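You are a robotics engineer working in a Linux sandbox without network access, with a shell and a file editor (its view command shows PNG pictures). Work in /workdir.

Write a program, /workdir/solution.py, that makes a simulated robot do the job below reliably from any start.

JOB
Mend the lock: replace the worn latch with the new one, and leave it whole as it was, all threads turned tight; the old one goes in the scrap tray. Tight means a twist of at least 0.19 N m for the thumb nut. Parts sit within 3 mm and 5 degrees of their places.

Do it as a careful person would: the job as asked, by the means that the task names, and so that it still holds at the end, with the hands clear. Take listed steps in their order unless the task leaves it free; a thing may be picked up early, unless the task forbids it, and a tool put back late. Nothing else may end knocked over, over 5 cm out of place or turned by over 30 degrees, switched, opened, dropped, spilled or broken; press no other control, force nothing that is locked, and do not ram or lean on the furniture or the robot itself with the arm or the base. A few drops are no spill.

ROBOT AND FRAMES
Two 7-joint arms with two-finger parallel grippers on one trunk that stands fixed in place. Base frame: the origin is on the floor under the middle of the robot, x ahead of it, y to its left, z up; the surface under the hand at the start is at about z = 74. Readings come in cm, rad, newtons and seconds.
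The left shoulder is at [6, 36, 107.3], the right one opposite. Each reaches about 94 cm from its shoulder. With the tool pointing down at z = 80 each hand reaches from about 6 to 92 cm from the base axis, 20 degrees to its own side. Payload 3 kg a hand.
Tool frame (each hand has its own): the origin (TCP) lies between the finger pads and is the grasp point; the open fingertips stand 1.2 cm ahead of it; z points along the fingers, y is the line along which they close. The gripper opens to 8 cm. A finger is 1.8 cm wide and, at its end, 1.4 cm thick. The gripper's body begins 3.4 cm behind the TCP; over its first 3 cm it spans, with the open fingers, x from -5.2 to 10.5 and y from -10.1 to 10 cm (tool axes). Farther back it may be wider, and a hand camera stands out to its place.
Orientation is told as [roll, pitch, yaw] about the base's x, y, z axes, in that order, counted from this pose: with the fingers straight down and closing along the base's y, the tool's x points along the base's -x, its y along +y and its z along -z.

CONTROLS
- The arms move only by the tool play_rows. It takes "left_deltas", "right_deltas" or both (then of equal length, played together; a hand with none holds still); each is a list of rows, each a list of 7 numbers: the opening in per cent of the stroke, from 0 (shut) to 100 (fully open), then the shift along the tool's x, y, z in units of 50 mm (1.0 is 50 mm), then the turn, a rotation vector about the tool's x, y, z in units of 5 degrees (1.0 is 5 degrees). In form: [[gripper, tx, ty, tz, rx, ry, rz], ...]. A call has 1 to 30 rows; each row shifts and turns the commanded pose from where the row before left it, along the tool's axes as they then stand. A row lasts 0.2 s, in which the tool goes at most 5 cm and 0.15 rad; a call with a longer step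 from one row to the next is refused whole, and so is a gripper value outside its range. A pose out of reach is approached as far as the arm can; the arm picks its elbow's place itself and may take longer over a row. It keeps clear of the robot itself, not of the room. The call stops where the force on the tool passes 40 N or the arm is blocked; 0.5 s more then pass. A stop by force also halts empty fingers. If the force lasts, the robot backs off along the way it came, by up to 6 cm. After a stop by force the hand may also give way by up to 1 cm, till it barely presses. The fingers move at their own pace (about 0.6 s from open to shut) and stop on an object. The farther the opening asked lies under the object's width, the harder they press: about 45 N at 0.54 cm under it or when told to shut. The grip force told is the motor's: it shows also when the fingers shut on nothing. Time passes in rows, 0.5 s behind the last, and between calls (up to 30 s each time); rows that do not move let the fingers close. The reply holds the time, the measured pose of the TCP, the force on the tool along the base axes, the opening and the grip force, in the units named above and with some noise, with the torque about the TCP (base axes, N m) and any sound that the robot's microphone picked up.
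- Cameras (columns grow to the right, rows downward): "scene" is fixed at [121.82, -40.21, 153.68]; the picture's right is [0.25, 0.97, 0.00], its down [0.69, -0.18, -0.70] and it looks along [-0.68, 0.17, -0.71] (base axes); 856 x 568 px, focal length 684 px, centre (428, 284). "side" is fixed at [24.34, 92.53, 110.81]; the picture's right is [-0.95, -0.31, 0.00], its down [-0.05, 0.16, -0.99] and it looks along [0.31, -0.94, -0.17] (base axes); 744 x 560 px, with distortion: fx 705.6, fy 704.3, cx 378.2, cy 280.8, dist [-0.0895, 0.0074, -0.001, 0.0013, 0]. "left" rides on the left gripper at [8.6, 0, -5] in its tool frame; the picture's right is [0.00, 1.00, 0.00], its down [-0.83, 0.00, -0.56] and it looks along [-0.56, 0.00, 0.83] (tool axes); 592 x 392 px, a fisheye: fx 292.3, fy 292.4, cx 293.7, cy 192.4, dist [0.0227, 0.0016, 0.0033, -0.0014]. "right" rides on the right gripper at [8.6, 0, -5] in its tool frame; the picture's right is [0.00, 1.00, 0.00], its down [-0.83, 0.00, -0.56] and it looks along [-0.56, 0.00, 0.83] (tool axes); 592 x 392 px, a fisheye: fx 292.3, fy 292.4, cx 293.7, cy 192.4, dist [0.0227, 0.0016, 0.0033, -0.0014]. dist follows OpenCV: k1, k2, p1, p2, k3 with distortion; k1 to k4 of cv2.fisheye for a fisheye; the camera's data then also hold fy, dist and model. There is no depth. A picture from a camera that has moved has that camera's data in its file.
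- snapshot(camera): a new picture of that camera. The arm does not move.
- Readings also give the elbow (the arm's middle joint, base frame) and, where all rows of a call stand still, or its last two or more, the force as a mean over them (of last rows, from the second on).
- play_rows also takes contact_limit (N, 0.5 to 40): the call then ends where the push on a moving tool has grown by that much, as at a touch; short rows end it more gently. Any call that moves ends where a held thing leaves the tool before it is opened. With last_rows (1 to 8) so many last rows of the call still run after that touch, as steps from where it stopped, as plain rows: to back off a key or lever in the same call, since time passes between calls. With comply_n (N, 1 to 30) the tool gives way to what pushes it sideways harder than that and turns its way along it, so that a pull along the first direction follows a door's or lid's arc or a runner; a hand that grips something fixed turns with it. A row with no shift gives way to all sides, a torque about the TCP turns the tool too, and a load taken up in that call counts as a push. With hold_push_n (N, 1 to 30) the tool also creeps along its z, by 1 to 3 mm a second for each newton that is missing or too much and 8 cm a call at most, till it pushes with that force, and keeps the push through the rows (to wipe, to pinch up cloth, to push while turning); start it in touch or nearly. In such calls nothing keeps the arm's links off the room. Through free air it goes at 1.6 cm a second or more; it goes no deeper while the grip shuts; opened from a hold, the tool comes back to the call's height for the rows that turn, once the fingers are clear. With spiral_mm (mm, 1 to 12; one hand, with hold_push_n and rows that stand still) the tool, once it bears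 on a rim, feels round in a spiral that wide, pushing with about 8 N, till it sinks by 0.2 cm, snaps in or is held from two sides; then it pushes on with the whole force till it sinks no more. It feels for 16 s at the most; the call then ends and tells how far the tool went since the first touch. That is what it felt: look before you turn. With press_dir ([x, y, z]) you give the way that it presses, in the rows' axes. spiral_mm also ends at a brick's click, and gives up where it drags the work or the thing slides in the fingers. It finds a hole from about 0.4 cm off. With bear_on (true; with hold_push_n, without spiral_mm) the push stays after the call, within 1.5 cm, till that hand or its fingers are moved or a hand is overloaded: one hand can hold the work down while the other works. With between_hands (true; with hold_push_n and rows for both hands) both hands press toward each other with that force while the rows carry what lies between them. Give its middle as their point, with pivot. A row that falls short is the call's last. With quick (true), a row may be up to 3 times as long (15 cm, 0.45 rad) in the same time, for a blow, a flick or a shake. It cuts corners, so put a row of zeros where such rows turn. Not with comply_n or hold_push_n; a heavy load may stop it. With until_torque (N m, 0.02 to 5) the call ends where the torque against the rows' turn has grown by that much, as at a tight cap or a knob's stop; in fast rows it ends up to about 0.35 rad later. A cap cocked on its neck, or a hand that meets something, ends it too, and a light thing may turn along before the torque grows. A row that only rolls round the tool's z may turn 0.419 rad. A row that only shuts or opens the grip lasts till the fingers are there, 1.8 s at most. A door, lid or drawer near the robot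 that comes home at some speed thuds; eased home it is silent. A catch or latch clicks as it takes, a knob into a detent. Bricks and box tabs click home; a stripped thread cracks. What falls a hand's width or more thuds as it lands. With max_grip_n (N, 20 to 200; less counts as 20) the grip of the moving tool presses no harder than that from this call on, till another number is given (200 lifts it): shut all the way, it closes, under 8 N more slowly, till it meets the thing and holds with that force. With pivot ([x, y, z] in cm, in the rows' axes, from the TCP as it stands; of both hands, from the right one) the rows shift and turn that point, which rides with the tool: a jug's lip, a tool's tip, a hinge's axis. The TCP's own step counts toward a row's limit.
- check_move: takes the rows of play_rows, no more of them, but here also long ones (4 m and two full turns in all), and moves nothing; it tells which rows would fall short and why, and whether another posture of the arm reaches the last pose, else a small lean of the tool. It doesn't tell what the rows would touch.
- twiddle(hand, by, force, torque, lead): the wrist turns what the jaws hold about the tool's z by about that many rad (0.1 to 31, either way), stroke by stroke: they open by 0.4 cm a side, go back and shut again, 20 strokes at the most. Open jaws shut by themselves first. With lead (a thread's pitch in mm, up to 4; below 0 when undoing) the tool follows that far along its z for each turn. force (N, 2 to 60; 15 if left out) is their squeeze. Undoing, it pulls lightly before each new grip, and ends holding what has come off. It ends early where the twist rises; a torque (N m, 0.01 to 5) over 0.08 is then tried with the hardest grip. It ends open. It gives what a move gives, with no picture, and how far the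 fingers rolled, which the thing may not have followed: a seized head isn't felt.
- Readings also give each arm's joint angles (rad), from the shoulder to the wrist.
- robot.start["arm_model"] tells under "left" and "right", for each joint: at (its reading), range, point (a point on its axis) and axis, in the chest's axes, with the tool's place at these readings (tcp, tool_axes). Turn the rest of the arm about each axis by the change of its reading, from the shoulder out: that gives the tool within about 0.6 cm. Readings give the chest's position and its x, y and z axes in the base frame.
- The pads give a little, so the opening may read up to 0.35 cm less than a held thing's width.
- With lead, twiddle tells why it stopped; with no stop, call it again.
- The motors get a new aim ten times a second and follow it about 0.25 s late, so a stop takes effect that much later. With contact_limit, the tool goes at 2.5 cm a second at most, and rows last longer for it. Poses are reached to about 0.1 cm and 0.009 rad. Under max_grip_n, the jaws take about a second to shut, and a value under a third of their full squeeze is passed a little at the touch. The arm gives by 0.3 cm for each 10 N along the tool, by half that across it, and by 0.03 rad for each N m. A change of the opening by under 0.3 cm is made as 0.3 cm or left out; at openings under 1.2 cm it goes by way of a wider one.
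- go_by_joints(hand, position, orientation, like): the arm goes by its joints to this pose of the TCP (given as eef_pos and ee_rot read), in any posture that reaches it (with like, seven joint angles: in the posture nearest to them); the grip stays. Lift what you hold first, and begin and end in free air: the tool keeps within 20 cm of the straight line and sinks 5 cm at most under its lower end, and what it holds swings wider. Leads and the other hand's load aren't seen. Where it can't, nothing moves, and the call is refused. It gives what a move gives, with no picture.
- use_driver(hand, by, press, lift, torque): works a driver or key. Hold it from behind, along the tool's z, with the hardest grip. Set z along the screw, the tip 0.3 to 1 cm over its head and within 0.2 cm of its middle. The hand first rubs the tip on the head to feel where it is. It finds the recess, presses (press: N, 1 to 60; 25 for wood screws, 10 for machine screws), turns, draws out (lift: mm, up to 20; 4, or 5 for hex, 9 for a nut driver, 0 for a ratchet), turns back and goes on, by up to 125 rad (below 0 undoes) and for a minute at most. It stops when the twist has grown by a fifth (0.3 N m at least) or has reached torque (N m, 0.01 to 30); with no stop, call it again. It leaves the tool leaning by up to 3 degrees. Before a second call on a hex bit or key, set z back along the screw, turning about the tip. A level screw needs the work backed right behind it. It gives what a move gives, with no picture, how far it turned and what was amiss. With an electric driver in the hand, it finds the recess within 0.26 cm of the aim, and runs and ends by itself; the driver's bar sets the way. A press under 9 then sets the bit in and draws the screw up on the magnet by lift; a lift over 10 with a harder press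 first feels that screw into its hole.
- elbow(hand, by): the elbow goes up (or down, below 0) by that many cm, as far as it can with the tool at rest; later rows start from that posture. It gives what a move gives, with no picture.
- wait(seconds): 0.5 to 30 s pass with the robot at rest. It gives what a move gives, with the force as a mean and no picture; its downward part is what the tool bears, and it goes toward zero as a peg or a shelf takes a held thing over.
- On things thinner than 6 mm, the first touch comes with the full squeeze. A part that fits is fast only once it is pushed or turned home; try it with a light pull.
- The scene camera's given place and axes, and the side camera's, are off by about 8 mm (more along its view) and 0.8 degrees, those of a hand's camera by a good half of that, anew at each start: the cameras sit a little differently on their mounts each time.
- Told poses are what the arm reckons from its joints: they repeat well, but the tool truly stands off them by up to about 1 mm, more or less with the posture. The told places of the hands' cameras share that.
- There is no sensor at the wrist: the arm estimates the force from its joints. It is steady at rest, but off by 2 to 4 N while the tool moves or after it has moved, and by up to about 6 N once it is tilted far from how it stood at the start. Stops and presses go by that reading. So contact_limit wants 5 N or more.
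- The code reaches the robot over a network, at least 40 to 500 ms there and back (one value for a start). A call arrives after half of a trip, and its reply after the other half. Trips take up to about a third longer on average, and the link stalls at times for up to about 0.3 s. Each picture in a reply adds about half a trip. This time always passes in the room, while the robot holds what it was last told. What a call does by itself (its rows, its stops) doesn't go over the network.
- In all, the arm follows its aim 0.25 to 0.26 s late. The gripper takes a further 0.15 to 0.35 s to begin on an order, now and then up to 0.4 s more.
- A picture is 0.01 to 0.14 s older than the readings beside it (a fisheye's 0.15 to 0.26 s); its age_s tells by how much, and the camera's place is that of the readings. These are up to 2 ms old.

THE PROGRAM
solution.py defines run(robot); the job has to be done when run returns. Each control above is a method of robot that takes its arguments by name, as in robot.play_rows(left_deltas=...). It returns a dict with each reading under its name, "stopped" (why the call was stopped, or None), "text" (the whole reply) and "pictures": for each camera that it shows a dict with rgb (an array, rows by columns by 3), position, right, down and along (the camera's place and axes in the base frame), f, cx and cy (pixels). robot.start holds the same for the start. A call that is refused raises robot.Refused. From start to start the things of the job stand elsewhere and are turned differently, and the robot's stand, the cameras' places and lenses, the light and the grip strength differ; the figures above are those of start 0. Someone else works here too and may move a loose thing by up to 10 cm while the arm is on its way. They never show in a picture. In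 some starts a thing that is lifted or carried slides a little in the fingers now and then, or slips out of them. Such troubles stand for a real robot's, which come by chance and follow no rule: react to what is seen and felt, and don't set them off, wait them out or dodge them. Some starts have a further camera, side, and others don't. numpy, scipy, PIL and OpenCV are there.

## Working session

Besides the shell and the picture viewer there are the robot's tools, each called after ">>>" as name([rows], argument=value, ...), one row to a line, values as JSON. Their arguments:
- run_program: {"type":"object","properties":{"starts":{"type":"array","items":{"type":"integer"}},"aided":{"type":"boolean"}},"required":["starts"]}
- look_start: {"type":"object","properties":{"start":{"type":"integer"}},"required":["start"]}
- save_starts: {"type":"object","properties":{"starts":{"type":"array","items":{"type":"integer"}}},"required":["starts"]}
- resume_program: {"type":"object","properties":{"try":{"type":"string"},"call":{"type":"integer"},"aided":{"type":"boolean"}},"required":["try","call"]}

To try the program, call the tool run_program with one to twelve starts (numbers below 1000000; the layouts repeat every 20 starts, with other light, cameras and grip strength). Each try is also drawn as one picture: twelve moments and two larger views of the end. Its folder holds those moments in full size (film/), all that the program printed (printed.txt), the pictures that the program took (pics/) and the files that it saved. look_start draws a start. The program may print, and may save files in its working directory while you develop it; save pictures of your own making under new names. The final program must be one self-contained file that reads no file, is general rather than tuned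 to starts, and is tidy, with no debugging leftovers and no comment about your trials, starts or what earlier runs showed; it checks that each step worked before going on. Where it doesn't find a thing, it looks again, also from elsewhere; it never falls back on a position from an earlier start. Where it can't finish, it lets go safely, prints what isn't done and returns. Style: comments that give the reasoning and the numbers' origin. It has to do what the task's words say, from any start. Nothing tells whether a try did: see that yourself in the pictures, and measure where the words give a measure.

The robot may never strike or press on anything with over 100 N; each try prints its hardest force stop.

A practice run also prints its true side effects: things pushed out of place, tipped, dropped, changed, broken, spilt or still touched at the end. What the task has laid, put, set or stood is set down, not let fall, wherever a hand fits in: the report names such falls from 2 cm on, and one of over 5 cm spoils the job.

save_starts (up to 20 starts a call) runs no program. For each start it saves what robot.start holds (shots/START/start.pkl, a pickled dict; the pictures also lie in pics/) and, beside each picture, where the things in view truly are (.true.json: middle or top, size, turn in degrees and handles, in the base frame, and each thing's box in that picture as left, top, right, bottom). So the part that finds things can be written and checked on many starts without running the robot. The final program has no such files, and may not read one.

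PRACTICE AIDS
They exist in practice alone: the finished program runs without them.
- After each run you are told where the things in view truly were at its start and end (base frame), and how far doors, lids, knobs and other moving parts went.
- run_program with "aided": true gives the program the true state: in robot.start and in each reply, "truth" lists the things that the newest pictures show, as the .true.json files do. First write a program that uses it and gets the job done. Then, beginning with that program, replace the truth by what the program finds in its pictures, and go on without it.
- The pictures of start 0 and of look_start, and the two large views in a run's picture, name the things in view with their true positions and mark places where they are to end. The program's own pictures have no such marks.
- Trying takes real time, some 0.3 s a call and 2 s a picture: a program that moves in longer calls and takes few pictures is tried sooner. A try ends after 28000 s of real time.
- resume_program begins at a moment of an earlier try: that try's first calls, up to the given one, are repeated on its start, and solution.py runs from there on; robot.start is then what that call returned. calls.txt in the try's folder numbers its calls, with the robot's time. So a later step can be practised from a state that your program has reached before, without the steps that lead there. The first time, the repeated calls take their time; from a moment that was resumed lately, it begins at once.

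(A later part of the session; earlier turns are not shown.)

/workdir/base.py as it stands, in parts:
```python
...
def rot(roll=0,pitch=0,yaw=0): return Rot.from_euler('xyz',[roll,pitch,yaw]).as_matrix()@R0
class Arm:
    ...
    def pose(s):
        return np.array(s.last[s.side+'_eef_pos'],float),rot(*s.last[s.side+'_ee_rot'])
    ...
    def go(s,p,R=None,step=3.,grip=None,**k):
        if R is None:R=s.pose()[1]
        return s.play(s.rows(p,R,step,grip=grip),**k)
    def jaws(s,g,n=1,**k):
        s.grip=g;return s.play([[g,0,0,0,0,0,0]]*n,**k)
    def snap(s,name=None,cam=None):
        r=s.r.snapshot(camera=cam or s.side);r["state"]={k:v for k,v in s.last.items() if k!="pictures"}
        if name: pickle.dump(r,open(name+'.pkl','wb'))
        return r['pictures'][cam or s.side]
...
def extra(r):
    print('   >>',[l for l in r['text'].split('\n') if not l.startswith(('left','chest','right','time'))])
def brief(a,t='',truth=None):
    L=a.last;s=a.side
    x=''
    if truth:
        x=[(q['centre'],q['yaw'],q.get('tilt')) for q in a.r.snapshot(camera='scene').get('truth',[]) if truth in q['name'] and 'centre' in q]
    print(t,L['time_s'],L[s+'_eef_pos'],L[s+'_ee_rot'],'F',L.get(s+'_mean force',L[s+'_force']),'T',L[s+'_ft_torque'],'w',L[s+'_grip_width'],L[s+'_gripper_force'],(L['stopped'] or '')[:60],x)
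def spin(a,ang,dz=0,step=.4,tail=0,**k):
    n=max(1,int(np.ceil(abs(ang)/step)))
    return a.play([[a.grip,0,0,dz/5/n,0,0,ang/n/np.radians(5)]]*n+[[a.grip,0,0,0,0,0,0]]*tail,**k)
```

```bash
cd /workdir; cat runs/007_start0/printed.txt
```

```text
grip 470.2 [60.21, -26.95, 80.68] [-0.004, 0.002, 2.496] F [1.71, 1.49, -0.22] T [-0.38, 0.11, -0.11] w 2.5 39.3  
pull 472.4 [60.23, -26.95, 80.71] [-0.004, 0.004, 2.496] F [1.99, 1.49, -0.6] T [-0.39, 0.14, -0.09] w 2.5 39.3  [([52.0, -22.0, 74.9], 157.0, 0), ([60.2, -27.0, 80.0], 92.0, 0)]
pull 474.9 [60.22, -26.98, 80.83] [-0.004, 0.002, 2.496] F [0.82, 0.4, -1.15] T [-0.23, 0.13, -0.04] w 2.5 39.6  [([52.0, -22.0, 74.9], 157.0, 0), ([60.2, -27.0, 79.9], 92.0, 0)]
pull 476.5 [60.22, -26.99, 80.91] [-0.004, 0.002, 2.496] F [0.85, 0.26, -0.92] T [-0.17, 0.15, -0.08] w 2.5 39.1  [([52.0, -22.0, 74.9], 157.0, 0), ([60.2, -27.0, 80.0], 92.0, 0)]
pull 478.1 [60.21, -26.99, 81.0] [-0.004, 0.002, 2.496] F [0.76, 0.27, -0.41] T [-0.18, 0.1, -0.09] w 2.5 39.4  [([52.0, -22.0, 74.9], 157.0, 0), ([60.2, -27.0, 80.1], 92.0, 0)]
 479.2 [60.23, -26.98, 80.72] [-0.004, 0.002, 2.496] F [1.3, 0.3, -0.4] T [-0.22, 0.08, -0.13] w 2.5 39.2  
back 480.2 [60.23, -26.96, 80.69] [-0.003, 0.0, 1.901] F [1.7, 2.8, -0.9] T [-0.2, 0.32, -0.1] w 2.5 38.8  [([52.0, -22.0, 74.9], 157.0, 0), ([60.2, -27.0, 79.8], 59.0, 0)]
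pull 481.9 [60.23, -26.96, 80.69] [-0.003, 0.0, 1.902] F [3.94, 2.18, -7.22] T [-0.22, 0.27, -0.11] w 2.5 39.2  [([52.0, -22.0, 74.9], 157.0, 0), ([60.2, -27.0, 79.8], 59.0, 0)]
 483.0 [60.23, -26.96, 80.7] [-0.003, 0.0, 1.902] F [4.5, 4.1, -7.5] T [-0.21, 0.31, -0.11] w 2.5 39.8  
back 484.0 [60.23, -27.0, 80.7] [-0.004, 0.002, 1.297] F [6.7, 4.2, -8.1] T [-0.16, 0.02, -0.09] w 2.48 38.6  [([52.0, -22.0, 74.9], 157.0, 0), ([60.2, -27.0, 79.8], 28.0, 0)]
pull 485.8 [60.23, -27.0, 80.71] [-0.002, 0.003, 1.297] F [9.74, 4.91, -14.64] T [-0.19, 0.03, -0.1] w 2.48 38.6  [([52.0, -22.0, 74.9], 157.0, 0), ([60.2, -27.0, 79.8], 28.0, 0)]
 486.9 [60.23, -27.0, 80.71] [-0.002, 0.003, 1.297] F [9.6, 4.8, -14.4] T [-0.17, 0.03, -0.11] w 2.48 38.9  
back 487.9 [60.2, -27.0, 80.73] [0.0, 0.0, 0.695] F [10.6, 3.2, -12.8] T [-0.15, 0.12, 0.03] w 2.46 37.3  [([52.0, -22.0, 74.9], 157.0, 0), ([60.2, -27.0, 79.8], -6.0, 0)]
pull 489.6 [60.14, -27.05, 80.89] [0.002, 0.002, 0.693] F [8.92, 1.82, -15.64] T [-0.1, 0.26, -0.11] w 2.46 37.8  [([52.0, -22.0, 74.9], 157.0, 0), ([60.2, -27.0, 79.8], -6.0, 0)]
 490.6 [60.14, -27.05, 80.89] [0.002, 0.004, 0.693] F [7.0, -0.2, -12.3] T [-0.1, 0.28, -0.1] w 2.46 37.8  
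back 491.9 [60.12, -26.97, 80.9] [0.0, 0.005, 0.099] F [3.1, 3.7, -14.4] T [-0.14, 0.04, -0.06] w 2.46 37.8  [([52.0, -22.0, 74.9], 157.0, 0), ([60.2, -27.0, 79.8], -39.0, 0)]
pull 493.6 [60.12, -26.97, 80.91] [0.0, 0.007, 0.099] F [5.24, 4.06, -19.03] T [-0.15, 0.07, -0.07] w 2.46 38.2  [([52.0, -22.0, 74.9], 157.0, 0), ([60.2, -27.0, 79.8], -39.0, 0)]
 494.6 [60.12, -26.97, 80.91] [0.0, 0.009, 0.099] F [0.3, 4.1, -13.4] T [-0.15, 0.11, -0.07] w 2.46 37.8  
STOP stopped in row 5 (right hand): the held thing left the tool; the commanded pose is now the measured one
end 496.8 [60.24, -26.96, 82.55] [0.0, 0.004, 0.098] F [0.7, 0.7, 0.4] T [-0.26, 0.16, -0.11] w 0.1 0.1 stopped in row 5 (right hand): the held thing left the tool; [([52.0, -22.0, 74.9], 157.0, 0), ([60.2, -27.0, 79.8], -39.0, 0)]
```

```bash
cd /workdir; cat base.py > solution.py; cat >> solution.py <<'E'
def settle(a,p,R):
    for i in range(3):
        a.go(p,R)
        if np.linalg.norm(a.pose()[0]-p)<.03:break
def run(robot):
    a=Arm(robot,'right');a.grip=45
    z=80.3
    a.go([60.2,-27,z],rot(yaw=2.0));settle(a,[60.2,-27,z],rot(yaw=0));brief(a,'start','thumb')
    for i in range(8):
        a.jaws(0,max_grip_n=200);brief(a,'grip')
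        spin(a,0,-.1);spin(a,-1.2,-.02,tail=2);brief(a,'turn','thumb')
        z0=a.pose()[0][2]
        spin(a,0,-.2,tail=2);brief(a,'pull')
        if a.pose()[0][2]-z0>.14:break
        spin(a,0,.3);a.jaws(45);spin(a,1.2)
    a.go(a.pose()[0]+[0,0,1.5],step=.5);brief(a,'off','thumb');a.snap('c0')
    settle(a,[60.2,-27,82],rot(yaw=3.5))
    a.go([60.2,-27,79.5],step=.2,contact_limit=5);brief(a,'down','thumb');a.snap('c1')
    spin(a,0,.1,tail=2);brief(a,'press')
    for i in range(14):
        spin(a,4.2,.067,tail=0,until_torque=.12);brief(a,'in','thumb')
        if a.last['stopped']:break
        a.jaws(45);spin(a,-4.2);a.jaws(0);brief(a,' g')
    for tq in (.1,.2,.3,.4,.5):
        a.jaws(45);settle(a,[60.2,-27,79.8],rot(yaw=2));a.jaws(0);brief(a,'grip','thumb')
        spin(a,1.0,0,step=.03,until_torque=tq);brief(a,'tq %s'%tq,'thumb')
    a.jaws(45)
E
```

```text
(no output)
```

>>> resume_program(try="runs/005_start0", call=44, aided=true)

```text
start 0: the program ran to its end; ended at 533 s after 107 calls; force stops 0; side effects: none; picture: runs/008_start0/film.png
truly, at the start (base frame, cm): new latch middle [52.2, -5.3, 74.8], turned 44.0 degrees; lock cover middle [64.0, -21.0, 79.0], turned -90.0 degrees; thumb nut middle [63.6, -17.6, 79.2], turned -90.0 degrees; thumb nut middle [60.2, -27.0, 79.2], turned -90.0 degrees; worn latch middle [66.2, -17.8, 77.0], turned -90.0 degrees; lock scrap top [86.0, -8.7, 74.4], turned -100.0 degrees; cover rest middle [67.0, -45.5, 74.6], turned -90.0 degrees; leaflet middle [88.0, -41.2, 87.3], turned -95.0 degrees
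truly, at the end (base frame, cm): new latch middle [52.2, -5.3, 74.8], turned 44.0 degrees; lock cover middle [64.0, -21.0, 79.0], turned -90.0 degrees; thumb nut middle [52.0, -22.0, 74.9], turned 157.0 degrees; thumb nut middle [60.2, -27.0, 79.7], turned -162.0 degrees; worn latch middle [66.2, -17.8, 77.0], turned -90.0 degrees; lock scrap top [86.0, -8.7, 74.4], turned -100.0 degrees; cover rest middle [67.0, -45.5, 74.6], turned -90.0 degrees; leaflet middle [88.0, -41.2, 87.3], turned -95.0 degrees; scrap tray middle [86.0, -8.7, 75.5], turned -100.0 degrees
 on the tool changed [([52.0, -22.0, 74.9], 157.0, 0), ([60.2, -27.0, 79.8], 95.0, 0)]
press 461.4 [60.24, -26.98, 80.5] [0.005, -0.002, -2.778] F [-0.16, 0.1, 2.4] T [-0.17, 0.14, -0.17] w 2.47 45.6  
STOP stopped in row 3 (right hand): the torque grew by the amount asked; the commanded pose is now the measured one
in 462.5 [60.24, -26.99, 80.5] [0.003, 0.0, -3.11] F [0.7, 1.8, 0.7] T [-0.28, 0.05, 0.0] w 2.47 45.2 stopped in row 3 (right hand): the torque grew by the amount [([52.0, -22.0, 74.9], 157.0, 0), ([60.2, -27.0, 79.8], 76.0, 0)]
grip 469.7 [60.24, -26.99, 79.87] [0.005, -0.004, 2.002] F [0.21, 0.15, 0.06] T [-0.23, 0.05, -0.04] w 2.51 45.0  [([52.0, -22.0, 74.9], 157.0, 0), ([60.2, -27.0, 79.8], 76.0, 0)]
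STOP stopped in row 5 (right hand): the torque grew by the amount asked; the commanded pose is now the measured one
tq 0.1 471.5 [60.24, -26.99, 79.87] [0.005, -0.003, 1.91] F [0.6, 0.8, -0.4] T [-0.24, 0.16, 0.01] w 2.51 45.3 stopped in row 5 (right hand): the torque grew by the amount [([52.0, -22.0, 74.9], 157.0, 0), ([60.2, -27.0, 79.8], 70.0, 0)]
grip 476.7 [60.25, -27.03, 79.88] [0.0, 0.0, 2.004] F [1.67, 2.13, -0.29] T [-0.41, 0.25, -0.06] w 2.48 45.4  [([52.0, -22.0, 74.9], 157.0, 0), ([60.2, -27.0, 79.8], 70.0, 0)]
tq 0.2 485.4 [60.21, -27.02, 79.86] [0.0, 0.0, 1.002] F [0.9, 0.6, 0.8] T [-0.21, 0.14, -0.05] w 2.48 44.9  [([52.0, -22.0, 74.9], 157.0, 0), ([60.2, -27.0, 79.8], 13.0, 0)]
grip 492.2 [60.21, -26.96, 79.74] [-0.002, 0.001, 2.0] F [1.23, 0.66, 1.37] T [-0.23, 0.13, -0.09] w 2.5 44.8  [([52.0, -22.0, 74.9], 157.0, 0), ([60.2, -27.0, 79.8], 13.0, 0)]
tq 0.3 501.6 [60.25, -26.95, 79.72] [0.0, 0.002, 1.0] F [0.3, 1.5, -3.8] T [-0.17, 0.06, 0.02] w 2.48 45.0  [([52.0, -22.0, 74.9], 157.0, 0), ([60.2, -27.0, 79.8], -45.0, 0)]
grip 509.0 [60.24, -27.01, 79.8] [0.002, 0.005, 2.003] F [2.16, 1.79, 0.03] T [-0.2, 0.11, -0.03] w 2.5 45.4  [([52.0, -22.0, 74.9], 157.0, 0), ([60.2, -27.0, 79.8], -46.0, 0)]
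tq 0.4 517.3 [60.21, -27.0, 79.78] [0.004, 0.005, 1.009] F [1.5, 1.1, 0.3] T [-0.19, 0.23, -0.16] w 2.5 45.0  [([52.0, -22.0, 74.9], 157.0, 0), ([60.2, -27.0, 79.7], -103.0, 0)]
grip 523.7 [60.26, -27.02, 79.81] [-0.002, 0.002, 2.002] F [2.1, 0.41, 0.93] T [-0.33, 0.17, -0.07] w 2.52 45.3  [([52.0, -22.0, 74.9], 157.0, 0), ([60.2, -27.0, 79.7], -104.0, 0)]
tq 0.5 532.0 [60.22, -27.02, 79.79] [-0.002, 0.004, 0.998] F [1.9, 0.8, 0.5] T [-0.23, 0.31, -0.01] w 2.51 45.2  [([52.0, -22.0, 74.9], 157.0, 0), ([60.2, -27.0, 79.7], -162.0, 0)]
```

```bash
cd /workdir; sed 's/(\[52.0, -22.0, 74.9\], 157.0, 0), //' runs/008_start0/printed.txt
```

```text
start 397.1 [60.1, -27.01, 80.29] [0.004, -0.002, 0.003] F [0.6, 0.6, -0.7] T [-0.2, 0.09, -0.05] w 3.55 0.0  [([60.2, -27.0, 79.7], -89.0, 0)]
grip 398.6 [60.12, -26.97, 80.3] [0.004, -0.002, 0.003] F [0.69, 1.73, -0.49] T [-0.25, 0.05, 0.03] w 2.52 45.4  
turn 401.1 [60.19, -27.08, 80.32] [0.003, -0.003, 1.209] F [0.07, -1.77, -2.23] T [-0.19, 0.03, -0.13] w 2.52 45.0  [([60.2, -27.0, 79.7], -20.0, 0)]
pull 402.6 [60.19, -27.08, 80.32] [0.005, -0.003, 1.209] F [1.32, -1.81, -6.8] T [-0.16, -0.01, -0.13] w 2.52 45.1  
grip 407.2 [60.13, -26.98, 80.35] [0.007, -0.002, 0.003] F [0.39, 1.42, 0.3] T [-0.28, 0.04, -0.2] w 2.5 44.5  
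turn 410.5 [60.2, -27.06, 80.38] [0.003, -0.002, 1.208] F [1.21, -2.75, -4.01] T [-0.1, 0.19, -0.08] w 2.47 44.9  [([60.2, -27.0, 79.7], 51.0, 0)]
pull 411.9 [60.2, -27.06, 80.39] [0.002, -0.002, 1.202] F [2.6, -0.51, -9.39] T [-0.1, 0.15, -0.06] w 2.47 45.0  
grip 417.2 [60.16, -26.99, 80.37] [0.009, -0.003, 0.007] F [1.2, 2.41, 0.3] T [-0.18, 0.23, -0.12] w 2.5 45.5  
turn 419.7 [60.2, -27.03, 80.41] [0.004, -0.004, 1.206] F [1.85, 0.93, -2.61] T [-0.14, 0.27, -0.08] w 2.47 44.7  [([60.2, -27.0, 79.8], 116.0, 0)]
pull 421.2 [60.2, -27.03, 80.41] [0.004, -0.004, 1.206] F [2.67, 1.62, -7.08] T [-0.12, 0.27, -0.07] w 2.47 44.8  
grip 425.8 [60.18, -26.99, 80.39] [0.009, -0.004, 0.001] F [0.54, 1.8, 0.41] T [-0.17, 0.14, -0.03] w 2.52 44.8  
turn 429.1 [60.21, -27.02, 80.42] [0.003, -0.004, 1.202] F [1.41, 0.77, -3.06] T [-0.32, 0.11, 0.05] w 2.52 45.0  [([60.2, -27.0, 79.8], -175.0, 0)]
pull 430.6 [60.21, -27.02, 80.42] [0.003, -0.004, 1.202] F [2.5, 1.51, -8.46] T [-0.32, 0.11, 0.06] w 2.52 44.6  
grip 435.5 [60.14, -27.0, 80.42] [0.007, -0.004, 0.002] F [1.69, 0.79, 0.65] T [-0.24, 0.25, -0.04] w 2.52 44.9  
turn 438.7 [60.18, -27.07, 80.44] [0.002, -0.004, 1.203] F [1.84, 1.12, -4.64] T [-0.28, 0.18, -0.08] w 2.51 45.0  [([60.2, -27.0, 79.8], -106.0, 0)]
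pull 440.2 [60.18, -27.07, 80.44] [0.002, -0.003, 1.201] F [2.67, 2.15, -9.97] T [-0.29, 0.15, -0.09] w 2.51 45.2  
grip 445.7 [60.18, -26.98, 80.47] [0.009, 0.002, 0.002] F [-0.06, 0.4, 0.38] T [-0.23, 0.08, -0.02] w 2.47 44.9  
turn 448.2 [60.17, -27.03, 80.55] [0.002, -0.003, 1.203] F [1.22, 0.38, -0.31] T [-0.15, 0.16, -0.16] w 2.47 44.5  [([60.2, -27.0, 79.9], -37.0, 0)]
pull 449.6 [60.2, -27.04, 80.69] [0.002, -0.003, 1.203] F [0.66, -0.47, 0.76] T [-0.1, 0.18, -0.18] w 2.47 45.6  
off 450.9 [60.16, -27.01, 82.23] [0.002, -0.003, 1.203] F [0.7, 1.6, 0.2] T [-0.21, 0.13, -0.09] w 2.47 45.7  [([60.1, -27.0, 81.5], -37.0, 0)]
STOP stopped in row 9 (right hand): the force on the tool changed by as much as was asked; the commanded pose now lies on the row's line, as far along as the tool got
down 459.7 [60.24, -26.98, 80.5] [0.005, -0.002, -2.778] F [0.6, 0.3, -0.1] T [-0.17, 0.11, -0.17] w 2.47 45.1 stopped in row 9 (right hand): the force on the tool changed [([60.2, -27.0, 79.8], 95.0, 0)]
press 461.4 [60.24, -26.98, 80.5] [0.005, -0.002, -2.778] F [-0.16, 0.1, 2.4] T [-0.17, 0.14, -0.17] w 2.47 45.6  
STOP stopped in row 3 (right hand): the torque grew by the amount asked; the commanded pose is now the measured one
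in 462.5 [60.24, -26.99, 80.5] [0.003, 0.0, -3.11] F [0.7, 1.8, 0.7] T [-0.28, 0.05, 0.0] w 2.47 45.2 stopped in row 3 (right hand): the torque grew by the amount [([60.2, -27.0, 79.8], 76.0, 0)]
grip 469.7 [60.24, -26.99, 79.87] [0.005, -0.004, 2.002] F [0.21, 0.15, 0.06] T [-0.23, 0.05, -0.04] w 2.51 45.0  [([60.2, -27.0, 79.8], 76.0, 0)]
STOP stopped in row 5 (right hand): the torque grew by the amount asked; the commanded pose is now the measured one
tq 0.1 471.5 [60.24, -26.99, 79.87] [0.005, -0.003, 1.91] F [0.6, 0.8, -0.4] T [-0.24, 0.16, 0.01] w 2.51 45.3 stopped in row 5 (right hand): the torque grew by the amount [([60.2, -27.0, 79.8], 70.0, 0)]
grip 476.7 [60.25, -27.03, 79.88] [0.0, 0.0, 2.004] F [1.67, 2.13, -0.29] T [-0.41, 0.25, -0.06] w 2.48 45.4  [([60.2, -27.0, 79.8], 70.0, 0)]
tq 0.2 485.4 [60.21, -27.02, 79.86] [0.0, 0.0, 1.002] F [0.9, 0.6, 0.8] T [-0.21, 0.14, -0.05] w 2.48 44.9  [([60.2, -27.0, 79.8], 13.0, 0)]
grip 492.2 [60.21, -26.96, 79.74] [-0.002, 0.001, 2.0] F [1.23, 0.66, 1.37] T [-0.23, 0.13, -0.09] w 2.5 44.8  [([60.2, -27.0, 79.8], 13.0, 0)]
tq 0.3 501.6 [60.25, -26.95, 79.72] [0.0, 0.002, 1.0] F [0.3, 1.5, -3.8] T [-0.17, 0.06, 0.02] w 2.48 45.0  [([60.2, -27.0, 79.8], -45.0, 0)]
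grip 509.0 [60.24, -27.01, 79.8] [0.002, 0.005, 2.003] F [2.16, 1.79, 0.03] T [-0.2, 0.11, -0.03] w 2.5 45.4  [([60.2, -27.0, 79.8], -46.0, 0)]
tq 0.4 517.3 [60.21, -27.0, 79.78] [0.004, 0.005, 1.009] F [1.5, 1.1, 0.3] T [-0.19, 0.23, -0.16] w 2.5 45.0  [([60.2, -27.0, 79.7], -103.0, 0)]
grip 523.7 [60.26, -27.02, 79.81] [-0.002, 0.002, 2.002] F [2.1, 0.41, 0.93] T [-0.33, 0.17, -0.07] w 2.52 45.3  [([60.2, -27.0, 79.7], -104.0, 0)]
tq 0.5 532.0 [60.22, -27.02, 79.79] [-0.002, 0.004, 0.998] F [1.9, 0.8, 0.5] T [-0.23, 0.31, -0.01] w 2.51 45.2  [([60.2, -27.0, 79.7], -162.0, 0)]
```

```bash
cd /workdir; tail -2 runs/008_start0/calls.txt; cat base.py > solution.py; cat >> solution.py <<'E'
def settle(a,p,R):
    for i in range(3):
        a.go(p,R)
        if np.linalg.norm(a.pose()[0]-p)<.03:break
def tz(a,n=5):
    v=[]
    for i in range(n):
        a.last=a.r.wait(seconds=.5);v.append(a.last['right_ft_torque'][2])
    print('    tz',v)
def run(robot):
    a=Arm(robot,'right');a.grip=45
    z=80.25
    a.go([60.22,-27,z],rot(yaw=2.0));settle(a,[60.22,-27,z],rot(yaw=3.4));brief(a,'start','thumb');tz(a,8)
    for i in range(14):
        a.jaws(0,max_grip_n=200)
        spin(a,4.2,.067,tail=0,until_torque=.25);brief(a,'in','thumb')
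        if a.last['stopped']:tz(a);break
        a.jaws(45);spin(a,-4.2)
    for tq in (.2,.25,.3,.4,.5,.7):
        a.jaws(45);settle(a,[60.22,-27,79.75],rot(yaw=2));a.jaws(0);brief(a,'grip','thumb')
        spin(a,.8,0,step=.03,until_torque=tq);brief(a,'tq %s'%tq,'thumb');extra(a.last);tz(a)
    a.jaws(45)
    for tq in (.15,.2,.25,.3,.4):
        a.jaws(45);settle(a,[60.22,-27,79.75],rot(yaw=1));a.jaws(0);brief(a,'grip','thumb')
        spin(a,-.3,0,step=.02,until_torque=tq);brief(a,'undo tq %s'%tq,'thumb');tz(a,3)
    a.jaws(45)
E
```

```text
150 532.2 s snapshot
151 533.3 s play_rows
```

>>> resume_program(try="runs/008_start0", call=151, aided=true)

```text
start 0: the program ran to its end; ended at 778 s after 182 calls; force stops 0; side effects: none; picture: runs/009_start0/film.png
truly, at the start (base frame, cm): new latch middle [52.2, -5.3, 74.8], turned 44.0 degrees; lock cover middle [64.0, -21.0, 79.0], turned -90.0 degrees; thumb nut middle [63.6, -17.6, 79.2], turned -90.0 degrees; thumb nut middle [60.2, -27.0, 79.2], turned -90.0 degrees; worn latch middle [66.2, -17.8, 77.0], turned -90.0 degrees; lock scrap top [86.0, -8.7, 74.4], turned -100.0 degrees; cover rest middle [67.0, -45.5, 74.6], turned -90.0 degrees; leaflet middle [88.0, -41.2, 87.3], turned -95.0 degrees
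truly, at the end (base frame, cm): new latch middle [52.2, -5.3, 74.8], turned 44.0 degrees; lock cover middle [64.0, -21.0, 79.0], turned -91.0 degrees; thumb nut middle [52.0, -22.0, 74.9], turned 157.0 degrees; thumb nut middle [60.2, -27.0, 79.2], turned 58.0 degrees; worn latch middle [66.2, -17.8, 77.0], turned -90.0 degrees; lock scrap top [86.0, -8.7, 74.4], turned -100.0 degrees; cover rest middle [67.0, -45.5, 74.6], turned -90.0 degrees; leaflet middle [88.0, -41.2, 87.3], turned -95.0 degrees; scrap tray middle [86.0, -8.7, 75.5], turned -100.0 degrees
[60.23, -26.97, 79.75] [0.0, 0.007, 1.007] F [0.7, 0.4, 1.2] T [-0.1, 0.55, 0.04] w 2.52 45.0 stopped in row 2 (right hand): the torque grew by the amount [([52.0, -22.0, 74.9], 157.0, 0), ([60.2, -27.0, 79.2], 56.0, 0)]
    tz [-0.02, -0.17, -0.06]
grip 735.7 [60.22, -26.98, 79.75] [0.002, -0.002, 1.0] F [1.11, 0.77, 0.94] T [-0.2, 0.3, -0.3] w 2.52 45.3  [([52.0, -22.0, 74.9], 157.0, 0), ([60.2, -27.0, 79.2], 56.0, 0)]
STOP stopped in row 2 (right hand): the torque grew by the amount asked; the commanded pose is now the measured one
undo tq 0.2 737.0 [60.22, -26.98, 79.75] [0.0, 0.0, 1.014] F [-0.8, 0.5, 2.7] T [-0.22, 0.28, 0.03] w 2.52 44.9 stopped in row 2 (right hand): the torque grew by the amount [([52.0, -22.0, 74.9], 157.0, 0), ([60.2, -27.0, 79.2], 56.0, 0)]
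    tz [-0.13, -0.1, -0.25]
grip 744.1 [60.22, -26.98, 79.74] [0.0, -0.002, 0.995] F [1.19, 0.9, 1.61] T [-0.36, -0.06, -0.08] w 2.52 44.3  [([52.0, -22.0, 74.9], 157.0, 0), ([60.2, -27.0, 79.2], 57.0, 0)]
STOP stopped in row 3 (right hand): the torque grew by the amount asked; the commanded pose is now the measured one
undo tq 0.25 745.5 [60.22, -26.98, 79.75] [0.0, 0.0, 1.018] F [3.0, 1.2, 0.1] T [-0.4, 0.06, -0.06] w 2.52 44.2 stopped in row 3 (right hand): the torque grew by the amount [([52.0, -22.0, 74.9], 157.0, 0), ([60.2, -27.0, 79.2], 57.0, 0)]
    tz [-0.17, -0.09, -0.09]
grip 752.2 [60.22, -26.98, 79.74] [0.0, -0.002, 0.998] F [0.74, 0.94, 0.64] T [-0.39, -0.21, -0.11] w 2.52 44.8  [([52.0, -22.0, 74.9], 157.0, 0), ([60.2, -27.0, 79.2], 57.0, 0)]
STOP stopped in row 14 (right hand): the torque grew by the amount asked; the commanded pose is now the measured one
undo tq 0.3 758.7 [60.21, -27.01, 79.76] [0.0, 0.0, 1.251] F [0.9, 0.5, 1.3] T [-0.07, 0.32, -0.03] w 2.47 45.0 stopped in row 14 (right hand): the torque grew by the amoun [([52.0, -22.0, 74.9], 157.0, 0), ([60.2, -27.0, 79.2], 57.0, 0)]
    tz [-0.12, -0.17, -0.04]
grip 767.3 [60.23, -26.99, 79.75] [-0.002, 0.004, 1.002] F [0.7, 1.45, 0.2] T [-0.26, 0.21, -0.12] w 2.52 44.6  [([52.0, -22.0, 74.9], 157.0, 0), ([60.2, -27.0, 79.2], 57.0, 0)]
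STOP stopped in row 15 (right hand): the torque grew by the amount asked; the commanded pose is now the measured one
undo tq 0.4 773.5 [60.21, -27.05, 79.77] [0.0, 0.003, 1.288] F [3.5, 0.7, -1.3] T [-0.32, 0.44, -0.19] w 2.47 45.2 stopped in row 15 (right hand): the torque grew by the amoun [([52.0, -22.0, 74.9], 157.0, 0), ([60.2, -27.0, 79.2], 58.0, 0)]
    tz [-0.24, -0.23, -0.23]
```

```bash
cd /workdir; sed 's/(\[52.0, -22.0, 74.9\], 157.0, 0), //' runs/009_start0/printed.txt
```

```text
start 540.1 [60.23, -26.95, 80.29] [-0.002, 0.002, -2.89] F [0.4, 0.6, 0.2] T [-0.19, 0.17, -0.08] w 3.61 0.1  [([60.2, -27.0, 79.7], -162.0, 0)]
    tz [-0.07, -0.07, -0.06, -0.07, -0.08, -0.07, -0.08, -0.08]
in 553.5 [60.26, -26.99, 80.2] [-0.003, -0.003, -0.817] F [3.6, 1.3, -0.3] T [-0.19, 0.35, -0.13] w 2.52 44.9  [([60.2, -27.0, 79.7], -43.0, 0)]
in 562.3 [60.25, -27.0, 80.15] [0.004, -0.002, -0.813] F [0.2, 1.9, 2.7] T [-0.34, 0.21, -0.02] w 2.52 44.9  [([60.2, -27.0, 79.6], 76.0, 0)]
in 570.7 [60.25, -26.99, 79.97] [0.002, 0.0, -0.815] F [0.7, 1.9, -0.2] T [-0.33, 0.21, -0.09] w 2.51 45.0  [([60.2, -27.0, 79.5], -164.0, 0)]
in 579.3 [60.23, -26.99, 79.88] [0.0, -0.004, -0.812] F [0.0, 0.9, 2.9] T [-0.28, 0.26, -0.02] w 2.51 44.7  [([60.2, -27.0, 79.5], -45.0, 0)]
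in 587.5 [60.26, -27.01, 79.76] [0.002, 0.0, -0.81] F [0.4, 2.1, 0.0] T [-0.17, 0.22, -0.14] w 2.51 44.7  [([60.2, -27.0, 79.4], 74.0, 0)]
in 595.7 [60.26, -27.01, 79.66] [0.002, 0.0, -0.812] F [-0.9, 2.8, 1.1] T [-0.13, 0.06, -0.12] w 2.54 44.5  [([60.2, -27.0, 79.3], -167.0, 0)]
in 603.9 [60.27, -27.03, 79.55] [0.0, 0.0, -0.815] F [4.6, 2.1, -0.9] T [-0.4, 0.33, 0.0] w 2.54 44.4  [([60.2, -27.0, 79.3], -48.0, 0)]
STOP stopped in row 8 (right hand): the torque grew by the amount asked; the commanded pose is now the measured one
in 613.1 [60.22, -26.99, 79.54] [0.0, 0.0, 0.723] F [0.0, 1.0, 2.0] T [-0.34, 0.01, -0.04] w 2.54 45.0 stopped in row 8 (right hand): the torque grew by the amount [([60.2, -27.0, 79.2], 159.0, 0)]
    tz [-0.05, -0.04, -0.07, -0.03, -0.03]
grip 625.3 [60.24, -26.97, 79.74] [0.004, 0.0, 2.0] F [2.12, 1.13, -0.38] T [-0.26, 0.33, -0.09] w 2.47 45.3  [([60.2, -27.0, 79.2], 160.0, 0)]
tq 0.2 632.3 [60.25, -26.97, 79.72] [0.002, -0.006, 1.204] F [1.0, 0.9, 1.2] T [-0.41, 0.22, -0.06] w 2.47 45.4  [([60.2, -27.0, 79.2], 114.0, 0)]
   >> []
    tz [-0.09, -0.09, -0.08, -0.07, -0.07]
grip 644.3 [60.26, -27.06, 79.81] [-0.005, -0.005, 1.997] F [1.7, 0.78, -0.85] T [-0.28, 0.23, -0.03] w 2.52 44.8  [([60.2, -27.0, 79.2], 114.0, 0)]
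tq 0.25 652.1 [60.19, -27.06, 79.8] [0.0, -0.002, 1.204] F [-0.4, 1.2, 1.2] T [-0.43, 0.03, 0.1] w 2.52 45.1  [([60.2, -27.0, 79.2], 72.0, 0)]
   >> []
    tz [-0.1, 0.0, -0.14, -0.12, -0.18]
grip 664.3 [60.21, -26.97, 79.72] [0.0, 0.006, 2.004] F [-0.67, -0.35, 1.55] T [-0.3, 0.28, -0.09] w 2.47 44.7  [([60.2, -27.0, 79.2], 73.0, 0)]
STOP stopped in row 3 (right hand): the torque grew by the amount asked; the commanded pose is now the measured one
tq 0.3 665.6 [60.22, -26.98, 79.72] [0.0, 0.005, 1.981] F [3.8, 1.1, -0.4] T [-0.29, 0.5, -0.17] w 2.47 45.3 stopped in row 3 (right hand): the torque grew by the amount [([60.2, -27.0, 79.2], 70.0, 0)]
   >> ['stopped in row 3 (right hand): the torque grew by the amount asked; the commanded pose is now the measured one']
    tz [-0.12, -0.04, -0.04, -0.06, -0.1]
grip 676.6 [60.24, -27.0, 79.73] [0.0, -0.003, 2.002] F [1.71, 1.03, 0.47] T [-0.2, 0.08, 0.05] w 2.47 45.4  [([60.2, -27.0, 79.2], 70.0, 0)]
STOP stopped in row 3 (right hand): the torque grew by the amount asked; the commanded pose is now the measured one
tq 0.4 678.3 [60.23, -26.99, 79.73] [0.0, -0.004, 1.946] F [2.4, 0.9, 0.5] T [-0.32, 0.23, -0.17] w 2.47 44.8 stopped in row 3 (right hand): the torque grew by the amount [([60.2, -27.0, 79.2], 68.0, 0)]
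   >> ['stopped in row 3 (right hand): the torque grew by the amount asked; the commanded pose is now the measured one']
    tz [0.05, -0.06, 0.04, 0.06, -0.03]
grip 687.6 [60.23, -26.98, 79.72] [0.0, -0.003, 1.997] F [1.14, -0.45, -0.71] T [-0.05, 0.14, 0.03] w 2.47 45.2  [([60.2, -27.0, 79.2], 68.0, 0)]
tq 0.5 695.9 [60.23, -26.98, 79.71] [0.0, -0.002, 1.213] F [0.9, 0.9, -0.9] T [-0.3, 0.03, 0.46] w 2.5 44.4  [([60.2, -27.0, 79.2], 59.0, 0)]
   >> []
    tz [0.27, 0.1, 0.08, 0.15, 0.1]
grip 707.8 [60.21, -26.99, 79.74] [0.0, 0.005, 2.0] F [0.73, 0.83, 0.71] T [-0.33, 0.37, -0.13] w 2.52 45.6  [([60.2, -27.0, 79.2], 58.0, 0)]
tq 0.7 715.7 [60.2, -27.01, 79.73] [0.0, 0.0, 1.213] F [2.3, 1.0, -0.4] T [-0.41, 0.06, 0.2] w 2.47 44.8  [([60.2, -27.0, 79.2], 57.0, 0)]
   >> []
    tz [0.13, 0.0, 0.17, 0.03, -0.01]
grip 727.5 [60.23, -26.96, 79.75] [-0.002, 0.007, 0.995] F [1.49, 0.64, 0.03] T [-0.12, 0.51, 0.02] w 2.52 45.7  [([60.2, -27.0, 79.2], 56.0, 0)]
STOP stopped in row 2 (right hand): the torque grew by the amount asked; the commanded pose is now the measured one
undo tq 0.15 728.7 [60.23, -26.97, 79.75] [0.0, 0.007, 1.007] F [0.7, 0.4, 1.2] T [-0.1, 0.55, 0.04] w 2.52 45.0 stopped in row 2 (right hand): the torque grew by the amount [([60.2, -27.0, 79.2], 56.0, 0)]
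    tz [-0.02, -0.17, -0.06]
grip 735.7 [60.22, -26.98, 79.75] [0.002, -0.002, 1.0] F [1.11, 0.77, 0.94] T [-0.2, 0.3, -0.3] w 2.52 45.3  [([60.2, -27.0, 79.2], 56.0, 0)]
STOP stopped in row 2 (right hand): the torque grew by the amount asked; the commanded pose is now the measured one
undo tq 0.2 737.0 [60.22, -26.98, 79.75] [0.0, 0.0, 1.014] F [-0.8, 0.5, 2.7] T [-0.22, 0.28, 0.03] w 2.52 44.9 stopped in row 2 (right hand): the torque grew by the amount [([60.2, -27.0, 79.2], 56.0, 0)]
    tz [-0.13, -0.1, -0.25]
grip 744.1 [60.22, -26.98, 79.74] [0.0, -0.002, 0.995] F [1.19, 0.9, 1.61] T [-0.36, -0.06, -0.08] w 2.52 44.3  [([60.2, -27.0, 79.2], 57.0, 0)]
STOP stopped in row 3 (right hand): the torque grew by the amount asked; the commanded pose is now the measured one
undo tq 0.25 745.5 [60.22, -26.98, 79.75] [0.0, 0.0, 1.018] F [3.0, 1.2, 0.1] T [-0.4, 0.06, -0.06] w 2.52 44.2 stopped in row 3 (right hand): the torque grew by the amount [([60.2, -27.0, 79.2], 57.0, 0)]
    tz [-0.17, -0.09, -0.09]
grip 752.2 [60.22, -26.98, 79.74] [0.0, -0.002, 0.998] F [0.74, 0.94, 0.64] T [-0.39, -0.21, -0.11] w 2.52 44.8  [([60.2, -27.0, 79.2], 57.0, 0)]
STOP stopped in row 14 (right hand): the torque grew by the amount asked; the commanded pose is now the measured one
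undo tq 0.3 758.7 [60.21, -27.01, 79.76] [0.0, 0.0, 1.251] F [0.9, 0.5, 1.3] T [-0.07, 0.32, -0.03] w 2.47 45.0 stopped in row 14 (right hand): the torque grew by the amoun [([60.2, -27.0, 79.2], 57.0, 0)]
    tz [-0.12, -0.17, -0.04]
grip 767.3 [60.23, -26.99, 79.75] [-0.002, 0.004, 1.002] F [0.7, 1.45, 0.2] T [-0.26, 0.21, -0.12] w 2.52 44.6  [([60.2, -27.0, 79.2], 57.0, 0)]
STOP stopped in row 15 (right hand): the torque grew by the amount asked; the commanded pose is now the measured one
undo tq 0.4 773.5 [60.21, -27.05, 79.77] [0.0, 0.003, 1.288] F [3.5, 0.7, -1.3] T [-0.32, 0.44, -0.19] w 2.47 45.2 stopped in row 15 (right hand): the torque grew by the amoun [([60.2, -27.0, 79.2], 58.0, 0)]
    tz [-0.24, -0.23, -0.23]
```

```bash
cd /workdir; cat >> base.py <<'E'
def settle(a,p,R):
    for i in range(3):
        a.go(p,R)
        if np.linalg.norm(a.pose()[0]-p)<.03:break
E
cat base.py > solution.py; cat >> solution.py <<'E'
def undo(a,xy,park):
    z=79.75
    a.go([*xy,85],rot(yaw=-.6),grip=45);settle(a,[*xy,z+1],rot(yaw=-.6));settle(a,[*xy,z],rot(yaw=-.6));brief(a,'start','thumb')
    for i in range(14):
        a.jaws(0,max_grip_n=200)
        if i==0:
            for j in range(3): spin(a,-.2,step=.05);brief(a,' break','thumb')
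            spin(a,-3.6,-.167,tail=2)
        else:
            spin(a,0,-.1);spin(a,-4.2,-.067,tail=2)
        brief(a,'turn','thumb' if i<2 else None)
        if i>=7:
            z0=a.pose()[0][2]
            spin(a,0,-.2,tail=2);brief(a,'pull')
            if a.pose()[0][2]-z0>.14:break
            spin(a,0,.2)
        spin(a,0,.1);a.jaws(45);spin(a,4.2)
    a.go(a.pose()[0]+[0,0,4],step=1);brief(a,'off','thumb')
    a.go([*xy,85],rot(yaw=1.5));a.go([*park,85],rot());a.go([*park,76.5]);a.go([*park,74.5],step=.2,contact_limit=5);brief(a,'set');a.jaws(45);a.go([*park,85])
def run(robot):
    a=Arm(robot,'right');a.grip=45
    undo(a,(63.6,-17.6),(50,-24));undo(a,(60.2,-27),(50,-33))
    a.go([63,-21,90],rot(),grip=100);a.snap('c0');a.go([64,-21,85],rot());a.snap('c1');a.go([64,-21,85],rot(yaw=1.57));a.snap('c2')
E
```

```text
(no output)
```

>>> run_program(starts=[0], aided=true)

```text
start 0: the program ran to its end; ended at 260 s after 160 calls; force stops 0; side effects: none; picture: runs/010_start0/film.png
truly, at the start (base frame, cm): new latch middle [52.2, -5.3, 74.8], turned 44.0 degrees; lock cover middle [64.0, -21.0, 79.0], turned -90.0 degrees; thumb nut middle [63.6, -17.6, 79.2], turned -90.0 degrees; thumb nut middle [60.2, -27.0, 79.2], turned -90.0 degrees; worn latch middle [66.2, -17.8, 77.0], turned -90.0 degrees; lock scrap top [86.0, -8.7, 74.4], turned -100.0 degrees; cover rest middle [67.0, -45.5, 74.6], turned -90.0 degrees; leaflet middle [88.0, -41.2, 87.3], turned -95.0 degrees
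truly, at the end (base frame, cm): new latch middle [52.2, -5.3, 74.8], turned 44.0 degrees; lock cover middle [64.0, -21.0, 79.0], turned -90.0 degrees; thumb nut middle [50.0, -24.0, 74.9], turned 75.0 degrees; thumb nut middle [50.0, -33.0, 74.9], turned 75.0 degrees; worn latch middle [66.2, -17.8, 77.0], turned -90.0 degrees; lock scrap top [86.0, -8.7, 74.4], turned -100.0 degrees; cover rest middle [67.0, -45.5, 74.6], turned -90.0 degrees; scrap tray middle [86.0, -8.7, 75.5], turned -100.0 degrees; leaflet middle [88.0, -41.2, 87.3], turned -95.0 degrees
4.9], 75.0, 0), ([60.2, -27.0, 79.2], -90.0, 0)]
 break 137.3 [60.15, -26.96, 79.84] [-0.002, 0.0, -0.4] F [1.0, -0.3, 0.4] T [-0.18, 0.2, 0.0] w 2.52 44.9  [([50.0, -24.0, 74.9], 75.0, 0), ([60.2, -27.0, 79.2], -79.0, 0)]
 break 139.0 [60.14, -26.97, 79.84] [-0.002, 0.0, -0.199] F [1.1, 0.1, 0.9] T [-0.22, 0.17, -0.02] w 2.52 45.9  [([50.0, -24.0, 74.9], 75.0, 0), ([60.2, -27.0, 79.2], -67.0, 0)]
 break 140.6 [60.16, -26.96, 79.81] [-0.002, 0.0, 0.002] F [0.3, 0.4, 3.1] T [-0.17, 0.29, -0.01] w 2.52 44.7  [([50.0, -24.0, 74.9], 75.0, 0), ([60.2, -27.0, 79.2], -56.0, 0)]
turn 143.7 [60.3, -26.97, 79.9] [0.004, -0.006, -2.675] F [3.67, -0.85, -3.73] T [-0.25, -0.01, -0.08] w 2.52 45.4  [([50.0, -24.0, 74.9], 75.0, 0), ([60.2, -27.0, 79.3], 151.0, 0)]
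turn 154.9 [60.23, -26.99, 79.94] [0.002, -0.003, -2.675] F [3.82, -0.26, -4.42] T [-0.19, 0.11, -0.15] w 2.51 44.7  [([50.0, -24.0, 74.9], 75.0, 0), ([60.2, -27.0, 79.3], 33.0, 0)]
turn 166.8 [60.22, -27.01, 80.06] [0.0, -0.004, -2.68] F [1.43, 2.17, -3.32] T [-0.43, 0.11, -0.1] w 2.5 45.1  
turn 178.6 [60.23, -27.01, 80.23] [0.004, -0.003, -2.681] F [-0.01, -0.15, -2.74] T [-0.15, 0.11, 0.01] w 2.47 45.1  
turn 189.6 [60.33, -26.95, 80.25] [0.004, -0.003, -2.677] F [3.58, -0.65, -2.65] T [0.06, -0.06, -0.05] w 2.47 45.5  
turn 199.7 [60.26, -26.99, 80.43] [0.004, 0.0, -2.678] F [3.46, 0.22, -3.54] T [-0.21, 0.11, -0.14] w 2.47 45.1  
turn 210.8 [60.22, -27.01, 80.51] [0.002, -0.002, -2.682] F [0.62, 0.28, -3.54] T [-0.18, 0.07, -0.12] w 2.47 45.5  
turn 222.6 [60.24, -27.0, 80.62] [0.004, -0.002, -2.679] F [3.03, 0.47, -5.33] T [-0.15, 0.1, -0.2] w 2.47 45.6  
pull 223.8 [60.24, -27.0, 80.62] [0.004, -0.002, -2.679] F [4.92, 1.08, -10.6] T [-0.13, 0.09, -0.22] w 2.47 45.0  
turn 237.3 [60.22, -27.01, 80.77] [-0.002, 0.002, -2.683] F [0.81, 0.11, 0.04] T [-0.11, 0.18, -0.04] w 2.47 45.1  
pull 238.5 [60.23, -26.96, 81.03] [-0.002, 0.002, -2.683] F [0.2, 0.21, -0.43] T [-0.14, 0.22, -0.08] w 2.47 45.2  
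off 240.0 [60.15, -26.96, 85.03] [-0.002, 0.002, -2.683] F [0.9, -0.8, -1.6] T [-0.07, 0.11, -0.17] w 2.47 45.3  [([50.0, -24.0, 74.9], 75.0, 0), ([60.1, -26.9, 84.1], -78.0, 0)]
STOP stopped in row 6 (right hand): the force on the tool changed by as much as was asked; the commanded pose now lies on the row's line, as far along as the tool got
set 250.4 [50.01, -32.95, 75.81] [0.002, 0.002, -0.007] F [1.6, 0.4, 0.2] T [-0.17, 0.24, -0.13] w 2.47 45.2 stopped in row 6 (right hand): the force on the tool changed
```

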